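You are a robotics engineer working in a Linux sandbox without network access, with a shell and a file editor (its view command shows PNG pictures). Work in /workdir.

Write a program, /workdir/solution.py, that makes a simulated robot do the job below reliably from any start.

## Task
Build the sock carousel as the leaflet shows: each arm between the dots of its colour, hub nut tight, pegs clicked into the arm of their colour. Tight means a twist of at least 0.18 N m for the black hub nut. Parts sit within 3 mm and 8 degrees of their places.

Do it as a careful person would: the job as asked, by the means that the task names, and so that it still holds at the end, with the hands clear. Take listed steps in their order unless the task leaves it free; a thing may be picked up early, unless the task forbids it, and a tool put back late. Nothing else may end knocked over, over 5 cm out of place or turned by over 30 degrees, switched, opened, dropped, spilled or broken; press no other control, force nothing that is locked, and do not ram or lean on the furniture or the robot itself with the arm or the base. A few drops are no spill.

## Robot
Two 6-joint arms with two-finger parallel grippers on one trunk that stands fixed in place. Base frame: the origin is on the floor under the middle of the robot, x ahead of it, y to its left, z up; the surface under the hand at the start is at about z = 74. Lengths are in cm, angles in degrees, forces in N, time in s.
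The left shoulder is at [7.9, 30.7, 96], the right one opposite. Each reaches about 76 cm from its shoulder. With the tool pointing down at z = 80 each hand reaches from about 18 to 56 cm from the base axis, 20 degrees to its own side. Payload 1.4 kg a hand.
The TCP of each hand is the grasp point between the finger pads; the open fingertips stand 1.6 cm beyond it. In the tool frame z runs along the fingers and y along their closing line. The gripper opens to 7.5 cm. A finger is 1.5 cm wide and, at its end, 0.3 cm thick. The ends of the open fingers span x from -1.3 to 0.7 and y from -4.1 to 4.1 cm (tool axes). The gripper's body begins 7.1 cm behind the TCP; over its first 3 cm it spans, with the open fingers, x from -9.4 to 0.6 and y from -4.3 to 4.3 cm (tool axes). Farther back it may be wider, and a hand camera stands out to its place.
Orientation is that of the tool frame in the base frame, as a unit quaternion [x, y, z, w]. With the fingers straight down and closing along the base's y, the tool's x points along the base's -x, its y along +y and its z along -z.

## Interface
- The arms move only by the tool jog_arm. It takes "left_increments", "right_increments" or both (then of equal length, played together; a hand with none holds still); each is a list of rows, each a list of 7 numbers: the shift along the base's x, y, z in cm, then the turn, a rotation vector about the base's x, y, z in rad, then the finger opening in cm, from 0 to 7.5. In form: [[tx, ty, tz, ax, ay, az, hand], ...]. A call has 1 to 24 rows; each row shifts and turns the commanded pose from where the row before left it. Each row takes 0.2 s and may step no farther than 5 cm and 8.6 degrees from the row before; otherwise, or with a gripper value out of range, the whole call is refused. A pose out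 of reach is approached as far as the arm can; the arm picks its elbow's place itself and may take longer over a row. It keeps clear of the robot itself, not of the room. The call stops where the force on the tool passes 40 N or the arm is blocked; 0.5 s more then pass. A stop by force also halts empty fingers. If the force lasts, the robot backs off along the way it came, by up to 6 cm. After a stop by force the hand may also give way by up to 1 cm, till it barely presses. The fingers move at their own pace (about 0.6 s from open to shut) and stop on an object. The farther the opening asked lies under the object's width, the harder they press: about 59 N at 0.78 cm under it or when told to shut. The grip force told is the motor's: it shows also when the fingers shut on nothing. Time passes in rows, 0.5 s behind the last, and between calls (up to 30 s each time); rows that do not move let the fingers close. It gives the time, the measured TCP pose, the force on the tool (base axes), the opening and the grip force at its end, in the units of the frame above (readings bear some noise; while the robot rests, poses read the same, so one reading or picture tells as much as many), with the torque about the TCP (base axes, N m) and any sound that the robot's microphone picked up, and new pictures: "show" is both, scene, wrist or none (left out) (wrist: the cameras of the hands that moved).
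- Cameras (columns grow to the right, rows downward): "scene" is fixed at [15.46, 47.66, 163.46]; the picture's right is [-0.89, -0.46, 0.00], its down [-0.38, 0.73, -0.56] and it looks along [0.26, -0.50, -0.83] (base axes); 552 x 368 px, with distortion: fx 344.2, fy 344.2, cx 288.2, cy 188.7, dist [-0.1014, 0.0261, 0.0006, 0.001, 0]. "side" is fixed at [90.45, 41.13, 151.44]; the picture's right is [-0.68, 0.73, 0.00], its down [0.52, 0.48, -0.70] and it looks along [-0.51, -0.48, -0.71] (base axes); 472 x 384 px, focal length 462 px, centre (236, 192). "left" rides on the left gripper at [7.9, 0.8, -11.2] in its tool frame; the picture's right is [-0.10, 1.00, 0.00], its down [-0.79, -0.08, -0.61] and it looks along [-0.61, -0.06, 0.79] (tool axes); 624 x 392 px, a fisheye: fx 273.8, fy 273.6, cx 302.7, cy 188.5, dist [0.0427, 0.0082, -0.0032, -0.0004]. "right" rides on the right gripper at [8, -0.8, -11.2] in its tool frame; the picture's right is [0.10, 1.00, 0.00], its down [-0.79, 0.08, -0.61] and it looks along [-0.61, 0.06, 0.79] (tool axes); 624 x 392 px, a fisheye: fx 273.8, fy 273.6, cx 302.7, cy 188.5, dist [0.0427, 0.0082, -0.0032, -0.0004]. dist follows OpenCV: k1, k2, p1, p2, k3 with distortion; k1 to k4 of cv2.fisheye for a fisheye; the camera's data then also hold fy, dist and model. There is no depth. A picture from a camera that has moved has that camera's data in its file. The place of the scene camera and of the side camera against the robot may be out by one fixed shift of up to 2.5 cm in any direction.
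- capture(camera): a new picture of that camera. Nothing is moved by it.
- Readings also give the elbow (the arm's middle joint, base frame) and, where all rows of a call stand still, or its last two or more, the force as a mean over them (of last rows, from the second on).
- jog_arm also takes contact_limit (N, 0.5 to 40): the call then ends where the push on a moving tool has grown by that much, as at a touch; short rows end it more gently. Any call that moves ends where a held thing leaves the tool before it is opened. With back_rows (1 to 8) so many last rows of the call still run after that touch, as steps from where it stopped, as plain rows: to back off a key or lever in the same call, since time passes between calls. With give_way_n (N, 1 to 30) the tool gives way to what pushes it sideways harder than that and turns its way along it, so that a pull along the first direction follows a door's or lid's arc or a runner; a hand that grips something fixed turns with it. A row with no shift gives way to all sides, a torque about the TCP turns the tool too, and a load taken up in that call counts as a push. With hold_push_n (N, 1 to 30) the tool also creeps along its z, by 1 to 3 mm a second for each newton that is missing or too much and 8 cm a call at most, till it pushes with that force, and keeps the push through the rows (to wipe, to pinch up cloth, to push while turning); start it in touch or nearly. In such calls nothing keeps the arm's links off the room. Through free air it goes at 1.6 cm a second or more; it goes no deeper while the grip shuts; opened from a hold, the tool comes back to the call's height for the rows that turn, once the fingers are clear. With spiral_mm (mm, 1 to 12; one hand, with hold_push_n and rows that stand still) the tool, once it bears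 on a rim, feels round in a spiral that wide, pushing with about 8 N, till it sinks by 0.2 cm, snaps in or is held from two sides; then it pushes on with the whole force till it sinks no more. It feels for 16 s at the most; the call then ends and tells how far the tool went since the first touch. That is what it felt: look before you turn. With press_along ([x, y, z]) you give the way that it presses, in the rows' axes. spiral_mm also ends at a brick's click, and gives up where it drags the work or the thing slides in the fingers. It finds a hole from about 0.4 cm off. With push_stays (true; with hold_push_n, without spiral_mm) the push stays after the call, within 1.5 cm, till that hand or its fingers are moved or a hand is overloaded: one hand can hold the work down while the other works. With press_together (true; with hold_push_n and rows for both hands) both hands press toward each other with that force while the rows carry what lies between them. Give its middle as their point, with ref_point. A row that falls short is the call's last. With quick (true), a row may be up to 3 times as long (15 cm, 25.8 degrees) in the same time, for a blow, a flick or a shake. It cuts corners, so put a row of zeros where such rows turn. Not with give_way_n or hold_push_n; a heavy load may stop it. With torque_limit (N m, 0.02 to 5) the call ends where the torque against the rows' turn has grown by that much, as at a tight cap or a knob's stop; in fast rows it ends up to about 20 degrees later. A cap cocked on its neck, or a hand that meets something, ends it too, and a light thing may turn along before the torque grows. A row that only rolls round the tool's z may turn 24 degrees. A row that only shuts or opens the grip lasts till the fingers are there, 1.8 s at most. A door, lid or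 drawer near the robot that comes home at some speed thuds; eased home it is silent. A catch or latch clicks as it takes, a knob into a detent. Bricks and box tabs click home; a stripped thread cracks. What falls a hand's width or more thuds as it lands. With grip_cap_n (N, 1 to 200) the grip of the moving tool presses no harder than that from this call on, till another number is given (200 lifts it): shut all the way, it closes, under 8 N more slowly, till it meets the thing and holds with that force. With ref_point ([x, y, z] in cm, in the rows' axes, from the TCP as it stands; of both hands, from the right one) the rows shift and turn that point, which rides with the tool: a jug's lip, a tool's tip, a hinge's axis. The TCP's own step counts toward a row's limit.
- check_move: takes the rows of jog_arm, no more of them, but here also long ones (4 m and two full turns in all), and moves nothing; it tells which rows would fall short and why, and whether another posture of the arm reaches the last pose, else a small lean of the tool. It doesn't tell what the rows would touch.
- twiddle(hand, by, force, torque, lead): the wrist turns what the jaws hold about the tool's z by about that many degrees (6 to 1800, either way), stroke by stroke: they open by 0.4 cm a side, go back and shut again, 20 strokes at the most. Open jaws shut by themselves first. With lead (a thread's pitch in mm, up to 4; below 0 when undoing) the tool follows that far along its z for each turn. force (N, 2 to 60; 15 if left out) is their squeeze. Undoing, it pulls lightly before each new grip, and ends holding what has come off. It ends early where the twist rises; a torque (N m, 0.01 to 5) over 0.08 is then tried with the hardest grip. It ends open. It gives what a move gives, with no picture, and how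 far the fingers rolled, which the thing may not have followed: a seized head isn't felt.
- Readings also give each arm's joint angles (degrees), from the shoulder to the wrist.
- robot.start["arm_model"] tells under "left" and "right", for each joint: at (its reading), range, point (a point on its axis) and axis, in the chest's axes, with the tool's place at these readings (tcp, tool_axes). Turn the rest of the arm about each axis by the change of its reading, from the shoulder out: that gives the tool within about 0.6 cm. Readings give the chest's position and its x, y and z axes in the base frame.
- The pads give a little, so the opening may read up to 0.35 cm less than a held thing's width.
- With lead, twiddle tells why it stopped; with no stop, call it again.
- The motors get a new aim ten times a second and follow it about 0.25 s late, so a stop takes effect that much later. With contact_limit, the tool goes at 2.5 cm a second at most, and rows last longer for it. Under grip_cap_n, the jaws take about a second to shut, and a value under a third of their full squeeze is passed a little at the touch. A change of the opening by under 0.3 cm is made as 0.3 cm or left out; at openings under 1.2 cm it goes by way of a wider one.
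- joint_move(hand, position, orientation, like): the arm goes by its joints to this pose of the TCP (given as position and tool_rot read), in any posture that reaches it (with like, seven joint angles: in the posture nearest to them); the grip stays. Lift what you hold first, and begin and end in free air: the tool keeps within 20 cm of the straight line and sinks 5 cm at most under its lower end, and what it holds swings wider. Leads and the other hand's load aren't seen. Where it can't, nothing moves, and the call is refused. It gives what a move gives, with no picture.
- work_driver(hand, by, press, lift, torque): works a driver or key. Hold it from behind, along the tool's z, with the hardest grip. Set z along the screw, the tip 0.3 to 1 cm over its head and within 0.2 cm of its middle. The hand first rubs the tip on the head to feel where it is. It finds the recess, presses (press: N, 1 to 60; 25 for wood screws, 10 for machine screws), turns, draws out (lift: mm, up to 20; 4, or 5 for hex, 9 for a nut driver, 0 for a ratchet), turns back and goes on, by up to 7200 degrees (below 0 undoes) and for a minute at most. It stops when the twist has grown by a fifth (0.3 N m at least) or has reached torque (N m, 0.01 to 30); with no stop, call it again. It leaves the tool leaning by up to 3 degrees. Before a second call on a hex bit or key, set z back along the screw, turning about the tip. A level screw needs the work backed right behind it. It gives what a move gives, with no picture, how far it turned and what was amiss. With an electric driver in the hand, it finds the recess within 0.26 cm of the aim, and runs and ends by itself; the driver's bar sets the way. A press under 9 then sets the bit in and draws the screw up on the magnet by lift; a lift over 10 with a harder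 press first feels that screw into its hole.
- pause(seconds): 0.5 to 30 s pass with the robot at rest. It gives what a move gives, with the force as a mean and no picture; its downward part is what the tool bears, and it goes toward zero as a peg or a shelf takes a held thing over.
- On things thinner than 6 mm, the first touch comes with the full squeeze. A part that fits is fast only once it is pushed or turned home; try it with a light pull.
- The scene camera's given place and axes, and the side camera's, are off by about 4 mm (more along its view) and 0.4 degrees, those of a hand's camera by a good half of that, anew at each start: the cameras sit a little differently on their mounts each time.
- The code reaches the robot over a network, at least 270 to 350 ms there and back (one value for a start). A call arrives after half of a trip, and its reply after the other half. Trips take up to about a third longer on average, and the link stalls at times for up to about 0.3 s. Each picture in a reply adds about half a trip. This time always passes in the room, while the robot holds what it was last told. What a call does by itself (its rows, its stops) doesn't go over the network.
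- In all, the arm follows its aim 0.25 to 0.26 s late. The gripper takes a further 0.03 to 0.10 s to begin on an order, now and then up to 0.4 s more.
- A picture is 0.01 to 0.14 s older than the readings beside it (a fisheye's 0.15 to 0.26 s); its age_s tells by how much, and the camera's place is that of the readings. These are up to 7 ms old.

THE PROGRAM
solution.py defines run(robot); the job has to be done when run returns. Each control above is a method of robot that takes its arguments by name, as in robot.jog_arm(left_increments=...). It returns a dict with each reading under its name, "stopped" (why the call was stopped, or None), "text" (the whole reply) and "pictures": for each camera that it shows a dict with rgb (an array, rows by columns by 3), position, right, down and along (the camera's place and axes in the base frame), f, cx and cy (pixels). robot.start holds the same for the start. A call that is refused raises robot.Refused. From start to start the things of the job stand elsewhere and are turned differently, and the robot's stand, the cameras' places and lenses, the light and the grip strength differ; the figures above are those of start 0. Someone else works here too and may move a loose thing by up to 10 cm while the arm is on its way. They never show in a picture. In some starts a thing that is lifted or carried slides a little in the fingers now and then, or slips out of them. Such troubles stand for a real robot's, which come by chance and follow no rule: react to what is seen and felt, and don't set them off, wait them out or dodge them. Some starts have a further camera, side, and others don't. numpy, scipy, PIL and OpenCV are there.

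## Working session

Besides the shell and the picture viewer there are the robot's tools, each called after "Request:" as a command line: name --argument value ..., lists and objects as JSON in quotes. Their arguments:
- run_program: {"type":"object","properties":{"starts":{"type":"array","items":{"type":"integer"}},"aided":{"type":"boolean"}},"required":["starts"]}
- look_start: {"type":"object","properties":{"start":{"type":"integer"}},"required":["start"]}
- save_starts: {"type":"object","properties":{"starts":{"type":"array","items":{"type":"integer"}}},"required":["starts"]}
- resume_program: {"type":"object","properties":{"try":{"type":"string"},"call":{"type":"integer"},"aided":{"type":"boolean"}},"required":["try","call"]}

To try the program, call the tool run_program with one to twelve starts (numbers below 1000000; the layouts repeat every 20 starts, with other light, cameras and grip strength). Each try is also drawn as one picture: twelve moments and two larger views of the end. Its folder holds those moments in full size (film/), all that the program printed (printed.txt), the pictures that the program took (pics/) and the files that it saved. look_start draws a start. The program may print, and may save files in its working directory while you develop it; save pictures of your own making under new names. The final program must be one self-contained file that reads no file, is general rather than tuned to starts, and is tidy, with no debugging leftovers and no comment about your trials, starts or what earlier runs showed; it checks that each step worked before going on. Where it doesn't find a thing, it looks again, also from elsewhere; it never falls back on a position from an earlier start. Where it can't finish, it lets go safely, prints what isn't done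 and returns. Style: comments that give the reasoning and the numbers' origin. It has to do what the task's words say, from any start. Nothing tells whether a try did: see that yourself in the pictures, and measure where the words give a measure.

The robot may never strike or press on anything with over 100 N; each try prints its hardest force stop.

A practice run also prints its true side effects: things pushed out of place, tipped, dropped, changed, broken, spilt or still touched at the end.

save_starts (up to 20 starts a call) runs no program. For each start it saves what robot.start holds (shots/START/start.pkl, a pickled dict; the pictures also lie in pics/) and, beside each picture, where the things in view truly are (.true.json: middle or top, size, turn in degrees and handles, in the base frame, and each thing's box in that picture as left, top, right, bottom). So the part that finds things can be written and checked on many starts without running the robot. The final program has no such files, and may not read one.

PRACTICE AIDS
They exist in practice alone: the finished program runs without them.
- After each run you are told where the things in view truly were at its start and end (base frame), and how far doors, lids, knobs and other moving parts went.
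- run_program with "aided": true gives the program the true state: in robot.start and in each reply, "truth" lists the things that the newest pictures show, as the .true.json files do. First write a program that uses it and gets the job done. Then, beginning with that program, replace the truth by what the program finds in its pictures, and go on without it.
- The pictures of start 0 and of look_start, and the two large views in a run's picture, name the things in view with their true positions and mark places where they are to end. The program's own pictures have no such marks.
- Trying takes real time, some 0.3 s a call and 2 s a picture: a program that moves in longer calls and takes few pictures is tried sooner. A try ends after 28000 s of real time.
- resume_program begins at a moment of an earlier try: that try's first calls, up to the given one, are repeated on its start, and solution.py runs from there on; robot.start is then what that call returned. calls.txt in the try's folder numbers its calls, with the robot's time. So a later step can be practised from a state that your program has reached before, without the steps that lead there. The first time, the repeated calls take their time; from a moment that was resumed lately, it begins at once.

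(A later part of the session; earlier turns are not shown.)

View /tmp/a.png

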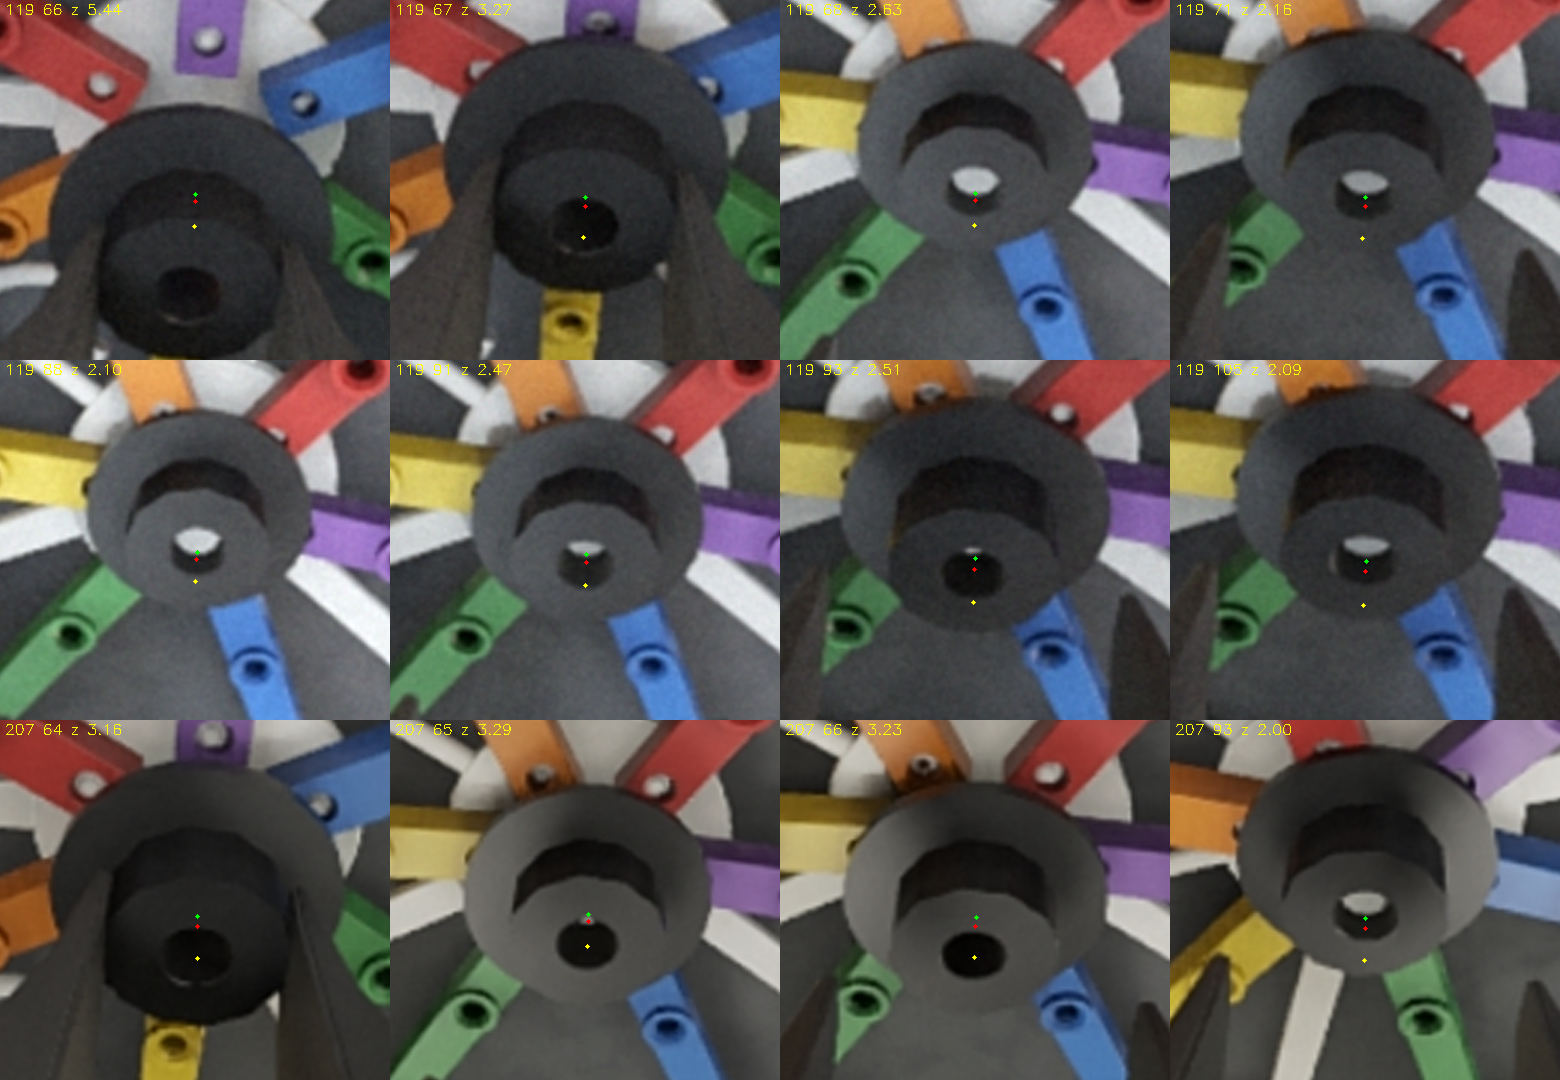

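```bash
cd /workdir/dev; cat mk.sh; wc -l src/*.py sol.py; cat src/p7.py
```

```text
#!/bin/bash
# mk.sh [experiment.py [run call]] : builds the development solution
cd /workdir/dev
cat src/p[1-9].py > sol.py
cat sol.py tail.py $1 > soldev.py
cp soldev.py ../solution.py
if [ -n "$2" ]; then python - "$2" "$3" >> ../solution.py <<'P'
import pickle,sys,zlib,base64
L=pickle.load(open(f'/workdir/runs/{sys.argv[1]}/log.pkl','rb')); c=int(sys.argv[2])
s=L['checks'][c] if L['checks'] and c in L['checks'] else L['last'] if c==L['calls'] else [l['state'] for l in L['log'] if l['call']==c][0]
print('STATE=',repr(base64.b64encode(zlib.compress(pickle.dumps((s,L['shift'] if L['shift'] is not None else __import__('numpy').eye(4),c)))).decode()))
P
fi
python -m py_compile ../solution.py
   157 src/p1.py
   245 src/p2.py
   271 src/p3.py
   173 src/p4.py
   245 src/p5.py
   220 src/p6.py
   435 src/p7.py
  1746 sol.py
  3492 total
    # -- fine moves

    def settle(self, hand, goal, marks, tolerance, watch):
        """Come down on goal(), again and again, till the marks (points on the tool) lie
        over their places within the tolerance. The goal follows what the pictures show."""
        def miss():
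            return np.linalg.norm((carry(goal(), marks) - carry(hand.frame(), marks))[:, :2],
                                  axis=1).max()

        self.travel(hand, at(z=RUN_UP + 1) @ goal())
        watch(self.look(hand))
        descent = hand.reach(goal()) - hand.reach(at(z=RUN_UP) @ goal())
        # The first stroke may sag by half a centimetre, so it aims that much higher.
        way, bias = np.where(descent < -0.05, -1, 1), -0.5 / RUN_UP * descent
        for count in range(12):
            # A stroke scatters by most of a millimetre, so the bias is a running mean.
            bias = bias + hand.stroke(goal(), way, bias) / min(count + 1, 2.5)
            allowed = tolerance * (1 + 0.1 * count)
            if count == 0 or miss() < allowed:
                watch(self.look(hand))
                if miss() < allowed:
                    return
        raise Trouble(f"the {hand} does not settle")

    def straddle(self, hand, part, grasp, lift=0):
        """Bring the open fingers down on either side of a part, to lift over the grasp."""
        kind, planned = KINDS[part.kind], part.frame()

        def watch(view):
            if view.support(part) < PROOF[part.kind] and part not in self.fitted:
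                self.kit.forget(part)
                self.kit.find_parts(view)
            if part not in self.kit.known or np.linalg.norm((part.frame() - planned)[:, 3]) > 1:
                raise Trouble(f"the {part} is not where it was")

        def goal(height=kind.hover):
            return at(z=height) @ part.frame() @ grasp

        hand.opening = kind.opening
        self.settle(hand, goal, [(1, 0, 1), (-1, 0, 1)], 0.25, watch)
        hand.send(hand.descent(hand.frame()[2, 3] - goal(lift)[2, 3]))

    def shut(self, hand, part, grasp):
        """Shut the fingers on a part. Gives its frame, now square and centred between them."""
        kind = KINDS[part.kind]
        hand.set_opening(0)
        if not kind.widths[0] < hand.width < kind.widths[1]:
            hand.let_go(kind.opening)
            raise Trouble(f"the {part} is not between the fingers")
        pads = carry(grasp, PADS)
        pivot, closing = part.frame() @ at(*pads), hand.frame()[:3, 1]
        aside = (hand.frame() - pivot)[:3, 3] @ closing
        swing = np.degrees(np.cross(pivot[:3, :3] @ grasp[:3, 1], closing))
        return nudged(pivot, np.r_[aside * closing, swing]) @ at(*-pads)

    def pick(self, hand, part, grasp):
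        kind, pads = KINDS[part.kind], carry(grasp, PADS)
        self.straddle(hand, part, grasp)
        centred = self.shut(hand, part, grasp)
        self.origin = part.local(), part.spread, part.parent
        # Seen while it still stands on its support, its height in the hand is known.
        part.put(centred, slack(*kind.gripped, pads))
        hand.held = part
        try:
            self.look(hand)
        finally:
            part.put(inverse(hand.frame()) @ part.frame(), slack(*kind.in_hand, pads), hand)
        hand.rise(3)

    def take(self, part, base, seats):
        """Get a part into a hand that can bring it to one of the seats on a base."""
        goals = [base.frame() @ seat for seat in seats]
        plan = self.plan(part, goals)
        if not plan:
            raise Trouble(f"no way to take the {part} to its place")
        _, hand, grasp, goal = plan
        seat = inverse(base.frame()) @ goal
        if not hand.held:
            self.pick(hand, part, grasp)
        return hand, lambda: base.frame() @ seat

    def bring(self, hand, place, hover, tolerance):
        """Carry the held part to hover over place(). Gives the height that it got."""
        part = hand.held

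        def watch(view):
            # Before things of its own colour, next to nothing of its outline can be judged.
            if view.count(part) > 12 and view.support(part) < 0.3:
                raise Trouble(f"the {part} is not seen in the fingers")

        def goal():
            return at(z=hover) @ place() @ inverse(part.local())

        self.settle(hand, goal, carry(part.local(), KINDS[part.kind].marks), tolerance, watch)
        return part.frame()[2, 3] - place()[2, 3]

    def release(self, hand, frame, spread, parent):
        """Leave the held part where it is expected, and rise clear of it."""
        part = hand.held
        kind = KINDS[part.kind]
        part.put(inverse(parent.frame()) @ frame if parent else frame, spread, parent)
        hand.let_go(kind.opening)
        hand.rise(kind.hover + 1.5)

    def put_back(self, hand):
        local, spread, parent = self.origin
        frame = parent.frame() @ local if parent else local
        hand.send(hand.descent(self.bring(hand, lambda: frame, 1.6, 0.15) + 0.1))
        self.release(hand, frame, spread, parent)

    def set_down(self, hand):
        """Lower the held part onto whatever lies below it, and let go."""
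        depth = next((down for down in np.arange(0, 30, 0.3) if self.clearance(
            [at(z=-down) @ hand.frame()], hand.balls()) < 0.1), 0)
        hand.send(hand.descent(depth))
        self.release(hand, hand.held.frame(), LOOSE, None)

    # -- the steps of the leaflet

    def arm_seats(self, arm):
        """The frames of an arm on its pins; it fits either way round."""
        return [turn(2, BEARINGS[arm.tint]) @ at((RIM_PIN + HUB_PIN) / 2, 0, RIM_TOP, yaw)
                for yaw in (0, 180)]

    def next_arm(self):
        """The easiest goes first, so one that is hemmed in waits for its neighbours."""
        kit = self.kit
        return min((arm for arm in kit.arms.values() if arm not in self.fitted),
                   key=lambda arm: self.cost(arm, kit.wheel.frame() @ self.arm_seats(arm)))

    def fit_arm(self, arm):
        wheel, marks = self.kit.wheel, KINDS["arm"].marks
        arm.shape = arm_shape(arm.tint)
        hand, place = self.take(arm, wheel, self.arm_seats(arm))

        def lies_within(height):
            """Whether it is seen with both ends that low; on the pins' tips it is 0.8 up."""
            view = self.look(hand)
            ends = carry(inverse(place()) @ arm.frame(), marks)
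            return ends[:, 2].max() < height and (hand.held or view.support(arm) > PROOF["arm"])

        for _ in range(3):
            hand.send(hand.descent(self.bring(hand, place, PIN_TOP - RIM_TOP + 0.5, 0.08) + 0.3))
            if lies_within(0.5):
                break
            hand.send(hand.wiggle())
            if lies_within(0.5):
                break
            hand.rise(3)
        else:
            raise Trouble(f"the {arm} does not go onto its pins")
        arm.shape = arm_shape(arm.tint, open_holes=False)
        self.release(hand, place(), slack((0.1, 0.1, 0.3), (2, 3, 1)), wheel)
        if not lies_within(0.3):
            arm.put(arm.frame(), PROPPED)
            raise Trouble(f"the {arm} does not lie on its pins")
        arm.put(arm.anchor, PINNED, wheel)
        self.fitted.append(arm)

    def fit_nut(self, nut):
        """Set the nut on the stud, where it sinks to the start of its thread."""
        wheel = self.kit.wheel
        hand, place = self.take(nut, wheel, [at(z=NUT_START, yaw=yaw) for yaw in range(0, 360, 30)])
        for _ in range(4):
            hand.send(hand.descent(self.bring(hand, place, STUD_TOP - NUT_START + 0.5, 0.12) + 0.4))
            self.look(hand)
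            if nut.frame()[2, 3] - place()[2, 3] < 0.4:
                break
            hand.rise(3)
        else:
            raise Trouble("the nut does not go onto the stud")
        self.fitted.append(nut)
        self.release(hand, wheel.frame() @ at(z=NUT_START), THREADED, wheel)

    def widest_arc(self):
        """The hand, the lean and the run of yaws that turn the nut farthest in one grip.
        At a lean of 15 the wrist stands on the nut's axis, so the arm moves least."""
        arcs = []
        for hand, lean in itertools.product(self.hands, (15, 20, 25, 30)):
            def reached(yaw):
                frame = self.kit.wheel.frame() @ KINDS["nut"].grasp(yaw, lean)
                ends = [hand.solve(at(z=z) @ frame) for z in (NUT_SEAT, NUT_START + 4.5)]
                return all(joints is not None and joints[2] > 36 for joints in ends)

            arcs += [(hand, lean, list(yaws)[1:-1])
                     for good, yaws in itertools.groupby(range(180, -181, -5), reached) if good]
        arcs = [arc for arc in arcs if len(arc[2]) > 8]
        if not arcs:
            raise Trouble("no hand can turn the nut")
        return max(arcs, key=lambda arc: len(arc[2]) - arc[1] / 2)

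    def tighten(self, nut):
        kind = KINDS["nut"]
        for _ in range(30):  # six turns in all
            hand, lean, yaws = self.widest_arc()
            grasp = kind.grasp(yaws[0], lean)
            self.straddle(hand, nut, grasp)
            try:
                self.wind(hand, self.shut(hand, nut, grasp), yaws[0] - yaws[-1])
                if not self.tight:
                    self.draw_wheel(hand)
            finally:
                hand.let_go(kind.opening)
                hand.rise(kind.hover + 1.5)
            if self.tight:
                self.look(hand)
                self.tight = nut.local()[2, 3] < NUT_SEAT + 0.3
                break
        if not self.tight:
            raise Trouble("the nut does not get tight on the arms")

    def wind(self, hand, frame, angle):
        """Turn the gripped nut clockwise by an angle, or till it is tight.

        The wheel lies loose, so the hand presses it onto the mat with 15 N, which holds
        about 0.6 N m. From the seat on, the twist grows by up to 0.04 N m a degree.
        """
        nut, axis, start = self.kit.nut, at(*frame[:3, 3]), hand.frame()
        height, turned, twists = nut.local()[2, 3], 0, []
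        while turned < angle and not self.tight:
            step = min(10 if height < NUT_SEAT + 0.25 else 45, angle - turned)
            stops = turned + np.linspace(0, step, 1 + math.ceil(step / 7.5))[1:]
            path = [hand.reach(axis @ at(z=-PITCH * stop / 360, yaw=-stop) @ inverse(axis) @ start)
                    for stop in stops]
            hand.follow(path, force=15)
            turned += step
            # The reading includes the joints' friction, as felt while the nut ran free.
            reading = hand.reply[hand.name + "_ft_torque"][2]
            if height > NUT_SEAT + 0.2 or not self.idling:
                self.idling.append(reading)
            twists.append(reading - np.median(self.idling))
            # A twist that stays somewhat lower means that the wheel is turning along.
            self.tight = twists[-1] > TIGHT or len(twists) > 3 and min(twists[-4:]) > 0.7 * TIGHT
        nut.put(at(z=max(height - PITCH * turned / 360, NUT_SEAT)), THREADED, self.kit.wheel)

    def draw_wheel(self, hand):
        """The work makes the wheel creep away; draw it home by the gripped nut."""
        wheel, start = self.kit.wheel, hand.frame()
        way = self.home - wheel.frame()[:2, 3]
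        path = [hand.solve(at(*share * way) @ start) for share in np.linspace(0, 1, 10)]
        if np.linalg.norm(way) > 0.8 and all(joints is not None for joints in path):
            hand.follow(path, force=RESTING)
            wheel.put(at(*(hand.frame() - start)[:2, 3]) @ wheel.frame(), LOOSE)

    def sockets(self, colour, inner):
        """The frames of a latched peg on its arm. It latches at any yaw, and then swivels."""
        arm = self.kit.arms[colour]
        outward = np.sign(arm.anchor[:3, 3] @ arm.anchor[:3, 0])
        return [at((-SOCKET if inner else SOCKET) * outward, 0, PEG_FOOT, yaw)
                for yaw in range(0, 360, 15)]

    def inner_pegs_due(self):
        return sum(peg in self.fitted for peg in self.kit.pegs) < len(BEARINGS)

    def next_peg(self):
        """The hardest goes first, while its neighbours leave room."""
        def cost(peg, inner):
            return self.cost(peg, self.kit.arms[peg.tint].frame() @ self.sockets(peg.tint, inner))

        choices = []
        for colour in BEARINGS:
            pegs = [peg for peg in self.kit.pegs if peg.tint == colour and peg not in self.fitted]
            if len(pegs) == 2:
                # Its twin has to reach the outer socket later.
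                pairs = [(cost(a, True), cost(b, False), a) for a, b in (pegs, pegs[::-1])]
                choices.append(min(pairs, key=lambda pair: pair[0] + pair[1])[::2])
            elif pegs and not self.inner_pegs_due():
                choices.append((cost(pegs[0], False), pegs[0]))
        return max(choices, key=lambda choice: choice[0] % HOPELESS)[1]

    def fit_peg(self, peg):
        arm, inner = self.kit.arms[peg.tint], self.inner_pegs_due()
        hand, place = self.take(peg, arm, self.sockets(peg.tint, inner))
        hand.snapped = False
        try:
            for _ in range(4):
                self.press(hand, self.bring(hand, place, COLLAR_TOP - PEG_FOOT + 0.6, 0.1))
                if hand.snapped:
                    break
                hand.relax()
                hand.rise(3)
            else:
                raise Trouble(f"the {peg} does not click")
        finally:
            # The jolt of the click can stop the arm; a latched peg must never be lifted.
            if hand.snapped:
                self.fitted.append(peg)
                self.crooked[peg], hand.held = 4, None
                peg.put(inverse(arm.frame()) @ place(), UPRIGHT, arm)
                self.swivel(hand, peg)
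        self.check_peg(hand, peg)

    def press(self, hand, height):
        """Lower a peg into its socket and push harder till it snaps, at 5 to 25 N."""
        hand.send(hand.descent(height))
        aimed, offset = hand.aimed_joints(), hand.push_offset(1, hand.joints)
        force = 0
        while not hand.snapped and force < 34:
            hand.send([aimed + offset * (force + more) for more in (1, 2, 3, 4)])
            force += 4
        if force:
            hand.send([aimed + offset * less for less in np.linspace(force, 0, 5)[1:]])

    def swing(self, hand, peg, tool):
        """The path on which a hand turns a latched peg into line with its arm, as the
        leaflet draws it. It ends early where reach or room runs out."""
        axis, angle = at(*peg.frame()[:3, 3]), askew(tool, peg.parent.frame())
        balls = np.vstack([gripper_balls(opening) for opening in (1.1, KINDS["peg"].opening)])
        path = []
        for yaw in np.linspace(0, angle, 1 + math.ceil(abs(angle) / 4)):
            frame = axis @ turn(2, yaw) @ inverse(axis) @ tool
            joints = hand.solve(frame)
            if joints is None or joints[2] < BENT or self.clearance([frame], balls, [peg]) < 0.7:
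                break
            path.append(joints)
        return path

    def swivel(self, hand, peg):
        """Turn the latched peg between the fingers as far into line as it goes, and let go."""
        kind, arm = KINDS["peg"], peg.parent
        path = self.swing(hand, peg, hand.frame())[1:]
        try:
            if path and not hand.jolted:
                hand.follow(path, force=RESTING)
        finally:
            peg.put(at(*peg.anchor[:3, 3], -askew(hand.frame(), arm.frame())), UPRIGHT, arm)
            hand.let_go(kind.opening)
            hand.rise(kind.hover + 1.5)

    def check_peg(self, hand, peg):
        view = self.look(hand)
        if view.count(peg) > 12 and view.support(peg) < 0.3:
            del self.crooked[peg]
            self.fitted.remove(peg)
            self.kit.forget(peg)
            raise Trouble(f"the {peg} does not stand in its socket")
        # The hand that left it tells its yaw within 2 degrees, the picture within 4.
        if abs(askew(peg.anchor, at())) < 4 and abs(askew(peg.local(), at())) < 7:
            del self.crooked[peg]

    def line_up(self, peg):
        """Swivel a peg on with a new grip, near its top so that the camera clears the others."""
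        self.crooked[peg] -= 1
        lift, options = 1.5, []
        for hand, grasp, cost in self.grasps(peg):
            path = self.swing(hand, peg, at(z=lift) @ peg.frame() @ grasp)
            if path:
                rest = abs(askew(hand.frame_at(path[-1]), peg.parent.frame()))
                options.append((cost + strain(path[-1]) + 10 * rest, hand, grasp))
        if not options:
            raise Trouble(f"no hand can turn the {peg}")
        _, hand, grasp = min(options, key=lambda option: option[0])
        self.straddle(hand, peg, grasp, lift)
        self.shut(hand, peg, grasp)
        self.swivel(hand, peg)
        self.check_peg(hand, peg)

    # -- the whole job

    def undone(self):
        parts = *self.kit.arms.values(), self.kit.nut, *self.kit.pegs
        return [part for part in parts if part not in self.fitted]

    def advance(self):
        """Do the step that is due. A part that is in hand already goes on."""
        undone = self.undone()
        if not self.surveyed:
            return self.survey()
        if self.kit.nut in self.fitted and not self.tight:
            return self.tighten(self.kit.nut)
        for peg, grips in self.crooked.items():
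            if grips:
                return self.line_up(peg)
        choose, fit = {"arm": (self.next_arm, self.fit_arm),
                       "nut": (lambda: self.kit.nut, self.fit_nut),
                       "peg": (self.next_peg, self.fit_peg)}[undone[0].kind]
        part = next((hand.held for hand in self.hands if hand.held), None) or choose()
        self.scout(part)
        return fit(part)

    def recover(self, trouble):
        """Bring the model back in line with what the hands hold and see."""
        for hand in self.hands:
            if hand.held and hand.width < KINDS[hand.held.kind].widths[0] - 0.3:
                print(f"the {hand.held} has slipped out")
                hand.held.put(hand.held.frame(), LOOSE)
                self.kit.forget(hand.held)
                hand.held = None
        # A stop sets both arms' aims to where they are at that instant, which under load
        # can be 2 cm from where they come to rest.
        if any(hand.jolted for hand in self.hands):
            for hand in self.hands:
                if hand.jolted:
                    hand.rise(4)
                hand.reset_aim()
        if isinstance(trouble, Lost):
            self.locate(trouble.hand)

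    def build(self):
        """Go through the steps. One that fails is tried afresh, every other time regripped."""
        troubles = []
        while (self.undone() or any(self.crooked.values())) and len(troubles) < 10:
            try:
                if troubles:
                    self.recover(troubles[-1])
                for hand in self.hands:
                    if hand.held and len(troubles) % 2 == 0:
                        self.put_back(hand)
                self.advance()
                troubles = []
            except Trouble as trouble:
                print(trouble)
                troubles.append(trouble)

    def finish(self):
        """Put down what is still held, and take the hands clear."""
        self.recover(None)
        for hand in self.hands:
            for action in (self.put_back, self.set_down, self.park):
                try:
                    if hand.held or action == self.park:
                        action(hand)
                except Trouble as trouble:
                    print(trouble)


def run(robot):
    builder = Builder(robot)
    builder.build()
    builder.finish()
    undone = [f"the {part} is not fitted" for part in builder.undone()]
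    undone += [f"the {peg} is not in line with its arm" for peg in builder.crooked]
    if not builder.tight:
        undone.append("the nut is not tight")
    print("Not done: " + ", ".join(undone) if undone else "The carousel is built.")
```

```bash
cd /workdir/dev; cat src/p1.py src/p2.py
```

```text
"""Builds the sock carousel: six arms, the hub nut, six inner pegs, six outer pegs.
Each peg is clicked in at whatever yaw the hand reaches, then swivelled into line.

The arms' readings are off by centimetres while the parts fit within a millimetre or
two, so every fine move is steered by the camera of the working hand. A model of the
kit is fitted to the edges in each picture, which tells where the hand, the wheel and
the held part lie against one another.

Lengths are in cm and angles in degrees. A frame is a 4 x 4 matrix. Sizes of the kit
and of the gripper are measured from pictures.
"""
import itertools
import math

import cv2
import numpy as np
from scipy.optimize import linear_sum_assignment
from scipy.spatial.transform import Rotation


class Trouble(Exception):
    """A step did not work out."""


class Lost(Trouble):
    """A hand's picture does not fit the model."""

    def __init__(self, hand):
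        super().__init__(f"the {hand}'s picture does not fit the model")
        self.hand = hand


# ------------------------------------------------------------------------- frames

UP = np.array([0.0, 0.0, 1.0])
DOWN = np.diag([-1.0, 1.0, -1.0, 1.0])  # the tool pointing down, closing along y


def turn(axis, angle):
    """The frame turned about x (0), y (1) or z (2)."""
    cos, sin = math.cos(math.radians(angle)), math.sin(math.radians(angle))
    i, j = (axis + 1) % 3, (axis + 2) % 3
    frame = np.eye(4)
    frame[i, i], frame[i, j], frame[j, i], frame[j, j] = cos, -sin, sin, cos
    return frame


def at(x=0.0, y=0.0, z=0.0, yaw=0.0):
    frame = turn(2, yaw)
    frame[:3, 3] = x, y, z
    return frame


def pointing(yaw, lean):
    """The tool pointing down, its fingers leaning forward in the direction yaw."""
    return turn(2, yaw) @ turn(1, -lean) @ DOWN


def inverse(frame):
    return np.linalg.inv(frame)


def carry(frame, points):
    return np.asarray(points, float) @ frame[:3, :3].T + frame[:3, 3]


def screw(twist):
    """The frame for a shift and a rotation vector."""
    frame = at(*twist[:3])
    frame[:3, :3] = Rotation.from_rotvec(twist[3:], degrees=True).as_matrix()
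    return frame


def gap(start, end):
    """The shift and the rotation vector that take one frame to another."""
    rotation = Rotation.from_matrix(end[:3, :3] @ start[:3, :3].T)
    return np.r_[end[:3, 3] - start[:3, 3], rotation.as_rotvec(degrees=True)]


def nudged(frame, twist):
    """A frame shifted, and turned about its own origin, in the outer axes."""
    moved = screw(twist) @ at(*-frame[:3, 3]) @ frame
    return at(*frame[:3, 3]) @ moved


def wrapped(angle):
    return (angle + 180) % 360 - 180


def askew(frame, base):
    """The least turn about the base's z that makes a frame's y parallel to the base's."""
    x, y, _ = (inverse(base) @ frame)[:3, 1]
    return wrapped(2 * math.degrees(math.atan2(x, y))) / 2


def spokes(angles):
    """Level unit vectors at these angles."""
    angles = np.radians(angles)
    return np.stack([np.cos(angles), np.sin(angles), 0 * angles], -1)


# --------------------------------------------------------------------- kinematics

# The joints from robot.start["arm_model"]: pan, shoulder, elbow, and the wrist's pitch,
# side and roll. Each has its offset from the one before, its axis and its zero.
CHAIN = [((0, 0, 0), 2, 0), ((2, 0, 0), 1, 0), ((0, 0, 26.4), 1, -90),
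         ((24.5, 0, 6), 1, -90), ((0, 0, -7.4), 0, 0), ((0, 0, 0), 2, 0)]
WRIST_TO_TOOL = DOWN @ at(4.4, 0, 16.63)
UPPER_ARM, FOREARM = 26.4, math.hypot(24.5, 6)
STRAIGHT = math.degrees(math.atan2(6, 24.5))  # the elbow's angle at full stretch
# The joints' ranges, less room for the friction and push offsets.
LOWEST = np.array([-100, -60, 30, -82, -80, -108])
HIGHEST = np.array([100, 110, 162, 82, 80, 108])


def joint_frames(joints):
    frames = [np.eye(4)]
    for (offset, axis, zero), angle in zip(CHAIN, joints):
        frames.append(frames[-1] @ at(*offset) @ turn(axis, angle + zero))
    return frames[1:]


def tool_at(joints):
    """The tool's frame, seen from the arm's root."""
    return joint_frames(joints)[-1] @ WRIST_TO_TOOL


def joints_for(tool):
    """The elbow-up joint angles for a tool frame, or None if it is too far."""
    wrist = tool @ inverse(WRIST_TO_TOOL)
    pan = math.degrees(math.atan2(wrist[1, 3], wrist[0, 3]))
    wrist = turn(2, -pan) @ wrist
    pitch = math.atan2(wrist[0, 2], wrist[2, 2])
    side = -math.asin(max(-1.0, min(1.0, wrist[1, 2])))
    roll = math.atan2(wrist[1, 0], wrist[1, 1])
    out = wrist[0, 3] - 2 + 7.4 * math.sin(pitch)
    up = wrist[2, 3] + 7.4 * math.cos(pitch)
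    span = math.hypot(out, up)
    if not 5 < span < UPPER_ARM + FOREARM:
        return None
    rise = math.acos((span ** 2 + UPPER_ARM ** 2 - FOREARM ** 2) / (2 * span * UPPER_ARM))
    bend = math.acos((span ** 2 - UPPER_ARM ** 2 - FOREARM ** 2) / (2 * UPPER_ARM * FOREARM))
    shoulder = math.degrees(math.atan2(out, up) - rise)
    elbow = math.degrees(bend) + STRAIGHT
    return np.array([pan, shoulder, elbow, math.degrees(pitch) - shoulder - elbow + 180,
                     math.degrees(side), math.degrees(roll)])


def jacobian(joints):
    """The tool's shift (cm) and turn (degrees) for a degree of each joint."""
    frames = joint_frames(joints)
    tool = (frames[-1] @ WRIST_TO_TOOL)[:3, 3]
    axes = np.array([frame[:3, link[1]] for frame, link in zip(frames, CHAIN)])
    levers = tool - np.array([frame[:3, 3] for frame in frames])
    return np.vstack([np.radians(np.cross(axes, levers)).T, axes.T])


# ------------------------------------------------------------------------ the kit

MAT = 74.88  # the height of the board's mat, on which everything lies
# Each colour's hue, and how far from it a hue still counts as that colour.
HUES = {"red": (0, 14), "orange": (25, 11), "yellow": (50, 12), "green": (125, 40),
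        "blue": (215, 25), "purple": (275, 30), "wood": (34, 14)}
TINTS = [*HUES, "white", "dark"]
LOOKALIKES = [{"wood", "orange"}, {"wood", "yellow"}]
# Where each colour's pair of dots lies round the wheel.
BEARINGS = {"green": 90, "yellow": 30, "orange": -30, "red": -90, "purple": -150, "blue": 150}

RIM_TOP, PIN_TOP, STUD_TOP = 0.81, 1.82, 4.3  # over the mat
RIM_PIN, HUB_PIN = 13.2, 2.6  # from the wheel's middle
ARM_HEIGHT, COLLAR_TOP, HOLE, SOCKET = 1.2, 1.5, 5.3, 2.5
NUT_HEIGHT, PITCH = 2.0, 0.2
NUT_START, NUT_SEAT = 3.21, RIM_TOP + ARM_HEIGHT  # its underside, over the mat
TIGHT = 0.38  # N m: the 0.18 asked for, and room for the error of the motors' reading
PEG_FOOT = 0.5  # a latched peg's foot, over the underside of its arm
RACKS = list(itertools.product((5.0, 11.0), (-25.7, 25.7)))  # on the board
RACK_PITCH, RACKED_FOOT = 5.2, 0.22


class Shape:
    """Edges to look for in pictures, and boxes that hide things or can be hit.

    An edge point has a place, a tangent, the normals of its two faces, a tint and a
    flag. It shows as an outline where just one of the faces looks at the camera.
    """

    def __init__(self):
        self.edges = np.zeros((0, 14))
        self.boxes, self.halves, self.screens = np.zeros((0, 4, 4)), np.zeros((0, 3)), []

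    def add(self, points, tangent, first, second, tint, mark=False):
        columns = np.broadcast_arrays(points, tangent, first, second)
        labels = np.tile([TINTS.index(tint), mark], (len(points), 1))
        self.edges = np.vstack([self.edges, np.hstack([*columns, labels])])

    def line(self, start, end, first, second, tint, step, mark=False):
        length = np.linalg.norm(end - start)
        count = max(round(length / step), 1)
        tangent = (end - start) / length
        along = 0.1 + (np.arange(count) + 0.5) / count * (length - 0.2)  # not at corners
        self.add(start + np.outer(along, tangent), tangent, first, second, tint, mark)

    def circle(self, middle, radius, count, tint, face=UP, facing=1, mark=False):
        """The edge of a level disc, or of a hole (facing -1); a mark always shows."""
        out = spokes((np.arange(count) + 0.5) * 360 / count)
        self.add(middle + radius * out, np.cross(UP, out), face, facing * out, tint, mark)

    def prism(self, corners, rise, tint, step):
        """A convex polygon, counterclockwise about rise, swept along rise."""
        corners, rise = np.array(corners, float), np.array(rise, float)
        axis = rise / np.linalg.norm(rise)
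        following = np.roll(corners, -1, 0)
        sides = np.cross(following - corners, axis)
        sides /= np.linalg.norm(sides, axis=1)[:, None]
        for i, (start, end) in enumerate(zip(corners, following)):
            self.line(start, end, -axis, sides[i], tint, step)
            self.line(start + rise, end + rise, axis, sides[i], tint, step)
            self.line(start, start + rise, sides[i - 1], sides[i], tint, step)

    def box(self, foot, length, width, height, screen=False):
        """A box that stands on the frame foot. A screen hides its own shape's edges too."""
        self.screens.append(screen)
        self.boxes = np.concatenate([self.boxes, [foot @ at(z=height / 2)]])
        self.halves = np.vstack([self.halves, np.array([length, width, height]) / 2])


def rectangle(length, width):
    return np.array([[1, 1, 0], [-1, 1, 0], [-1, -1, 0], [1, -1, 0]]) * [length / 2, width / 2, 0]


def board_shape():
    shape = Shape()
    corners = rectangle(29.25, 77.3)
    for start, end, out in zip(corners, np.roll(corners, -1, 0), spokes([90, 180, 270, 0])):
        shape.line(start, end, UP, out, "dark", 1.5, mark=True)
    shape.box(at(z=-5), 200, 200, 5)
    return shape


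def rack_shape():
    shape = Shape()
    shape.prism(rectangle(2.38, 13.55), 1.2 * UP, "wood", 1.0)
    shape.box(at(), 2.4, 13.6, 1.2)
    return shape


def wheel_shape():
    shape = Shape()
    shape.circle(RIM_TOP * UP, 14.18, 144, "white")
    shape.circle(RIM_TOP * UP, 12.41, 120, "white", facing=-1)
    shape.circle(0.76 * UP, 3.58, 36, "white")
    for bearing, side in itertools.product((60, 180, 300), (90, -90)):
        along, out = spokes([bearing, bearing + side])
        start = 0.58 * out + 0.47 * UP
        shape.line(start + 4.2 * along, start + 11.5 * along, UP, out, "white", 0.7)
    for colour, bearing in BEARINGS.items():
        for side in (1.62, -1.62):
            dot = carry(turn(2, bearing), [RIM_PIN, side, RIM_TOP])
            shape.circle(dot, 0.58, 8, colour, mark=True)
        for radius in (HUB_PIN, RIM_PIN):
            shape.box(turn(2, bearing) @ at(radius), 0.5, 0.5, PIN_TOP)
    for bearing in range(0, 360, 30):
        shape.box(turn(2, bearing) @ at(13.3), 1.8, 7.2, RIM_TOP)
    shape.box(at(), 6.4, 6.4, RIM_TOP)
    shape.box(at(), 1.0, 1.0, STUD_TOP)
    return shape


def arm_shape(colour, open_holes=True):
    """Its origin is the middle of its underside. Its pin holes are dark till pins fill them."""
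    shape = Shape()
    shape.prism(rectangle(12.2, 1.38), ARM_HEIGHT * UP, colour, 0.4)
    x, z = shape.edges[:, 0], shape.edges[:, 2]
    by_collar = (np.abs(np.abs(x) - SOCKET) < 1.1) & (z > 1)  # collars break the outline
    shape.edges = shape.edges[~by_collar]
    shape.box(at(), 12.2, 1.4, ARM_HEIGHT)
    for end in (1, -1):
        shape.box(at(end * SOCKET), 1.2, 1.2, COLLAR_TOP)
        if open_holes:
            shape.circle([end * HOLE, 0, ARM_HEIGHT], 0.36, 10, "dark", mark=True)
    return shape


def peg_shape(colour):
    """Its origin is the tip of its foot; its flat faces look along y. From its narrow
    side, its top and the round tip are all that tells how it sits in the fingers."""
    def outline(half, width, step):
        whole = [(-x, z) for x, z in half] + half[::-1]
        corners = [(x, -width / 2, z) for x, z in whole]
        piece = Shape()
        piece.prism(corners, (0, width, 0), colour, step)
        return piece.edges

    legs = [(0.98, 1.6), (0.6, 6.4), (0.3, 7.2)]
    tip = [(0.05, 0.0), (0.13, 0.035), (0.2, 0.09), (0.24, 0.15)]
    faces, spine = outline(legs, 1.14, 0.3), outline(tip + legs, 0.4, 0.1)
    shape = Shape()
    shape.edges = np.vstack([faces[(faces[:, 4] == 0) & (faces[:, 2] > 1.65)],
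                             spine[spine[:, 4] != 0]])
    shape.box(at(z=4.4), 1.3, 1.1, 2.8)
    shape.box(at(z=1.65), 1.8, 1.1, 2.75)
    shape.box(at(z=0.9), 1.1, 1.1, 0.75)
    shape.box(at(), 0.5, 0.5, 0.9)
    return shape


def nut_shape():
    """A knob on a flange. Its origin is the middle of its underside. Glare can make its
    faces as light as the mat, so the bore gets a good share of the points."""
    shape = Shape()
    shape.circle(NUT_HEIGHT * UP, 0.61, 24, "dark", mark=True)
    shape.circle(NUT_HEIGHT * UP, 1.66, 20, "dark")
    shape.circle(0.4 * UP, 2.8, 28, "dark")
    shape.circle(0 * UP, 2.8, 28, "dark", face=-UP)
    for yaw in (0, 45):
        shape.box(at(yaw=yaw), 4.4, 4.4, 0.4)
        shape.box(at(yaw=yaw), 2.9, 2.9, NUT_HEIGHT, screen=True)
    return shape


def fingers_shape(opening):
    """The outline of the fingers as the hand's camera sees it, in the tool frame: the back
    edge and the end of each one's inner face, and the front edge of its outer face."""
    shape = Shape()
    inner = [(-3.9, 0, -3.3), (-0.65, 0, 1.5), (0.82, 0, 1.5)]
    outer = [(0.82, 0.12, 1.5), (0.82, 0.66, -1.46), (0.82, 1.75, -4.09)]
    for side, (corners, facing) in itertools.product((1, -1), ((inner, -1), (outer, 1))):
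        corners = (np.array(corners) + [0, opening / 2, 0]) * [1, side, 1]
        out = spokes(90 * side * facing)
        for start, end in zip(corners, corners[1:]):
            shape.line(start, end, out, out, "dark", 0.2, mark=True)
    shape.box(at(), 0, 0, 0)
    return shape


def slack(shift=(0, 0, 0), tilt=(0, 0, 0), pivot=(0, 0, 0)):
    """How far a body is likely to lie from its anchor: shifts, and turns about a pivot."""
    spread = np.diag([*shift, *tilt]).astype(float)
    spread[:3, 3:] = np.radians(np.cross(pivot, spread[3:, 3:])).T
    return spread


FIXED = slack()
LOOSE = slack((0.3, 0.3, 0), (0, 0, 2))  # may have been brushed since it was last seen
ROUGH = slack((0.7, 0.7, 0), (0, 0, 6))  # just found by a search on a coarse grid
PROPPED = slack((0.4, 0.4, 0.3), (2, 3, 3))  # lies on something other than the mat
RACKED = slack((0.03, 0.03, 0), (0.4, 0.4, 1))  # a peg standing untouched in its rack
UPRIGHT = slack((0.04, 0.04, 0), (1.5, 1.5, 4))  # a peg that was set into a hole
PINNED = slack((0.07, 0.07, 0), (0, 0, 0.7))  # an arm has a millimetre's play on its pins
WANDER = slack((1, 1, 1), (2, 2, 2))  # a hand, from where it is believed to be
THREADED = slack((0.04, 0.04, 0.15))  # the nut on the stud


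class Body:
    """A thing in the scene. It lies near an anchor that is fixed to its parent."""

    def __init__(self, kind, tint, shape):
        self.kind, self.tint, self.shape = kind, tint, shape
        self.put(at(), FIXED)

    def __str__(self):
        return f"{self.tint} {self.kind}" if self.tint in BEARINGS else self.kind

    def put(self, anchor, spread, parent=None):
        self.anchor, self.spread, self.parent = anchor, spread, parent
        self.offset = np.zeros(6)  # from the anchor, in units of the spread

    def local(self):
        return self.anchor @ screw(self.spread @ self.offset)

    def frame(self):
        return self.parent.frame() @ self.local() if self.parent else self.local()

    def lineage(self):
        return [self] + (self.parent.lineage() if self.parent else [])


class Boxes:
    """The boxes of some bodies, as they lie now."""

    def __init__(self, bodies):
        frames = np.concatenate([body.frame() @ body.shape.boxes for body in bodies])
        self.middles, self.axes = frames[:, :3, 3], frames[:, :3, :3]
        self.halves = np.vstack([body.shape.halves for body in bodies])
        self.screens = np.concatenate([body.shape.screens for body in bodies])
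        self.owners = np.repeat(range(len(bodies)), [len(body.shape.boxes) for body in bodies])

    def distance(self, points):
        """From each point to the nearest box."""
        inside = (points[None] - self.middles[:, None]) @ self.axes
        beyond = np.maximum(np.abs(inside) - self.halves[:, None], 0)
        return np.sqrt((beyond ** 2).sum(-1).min(0))

    def hits(self, eye, rays, margin):
        """How far along each unit ray it enters each box; infinite where it misses."""
        start = (eye - self.middles)[:, None] @ self.axes
        slope = rays @ self.axes + 1e-9
        width = (self.halves[:, None] + margin) / np.abs(slope)
        enter, leave = (-start / slope - width).max(-1), (-start / slope + width).min(-1)
        return np.where((enter < leave) & (enter > 0), enter, np.inf).T
```

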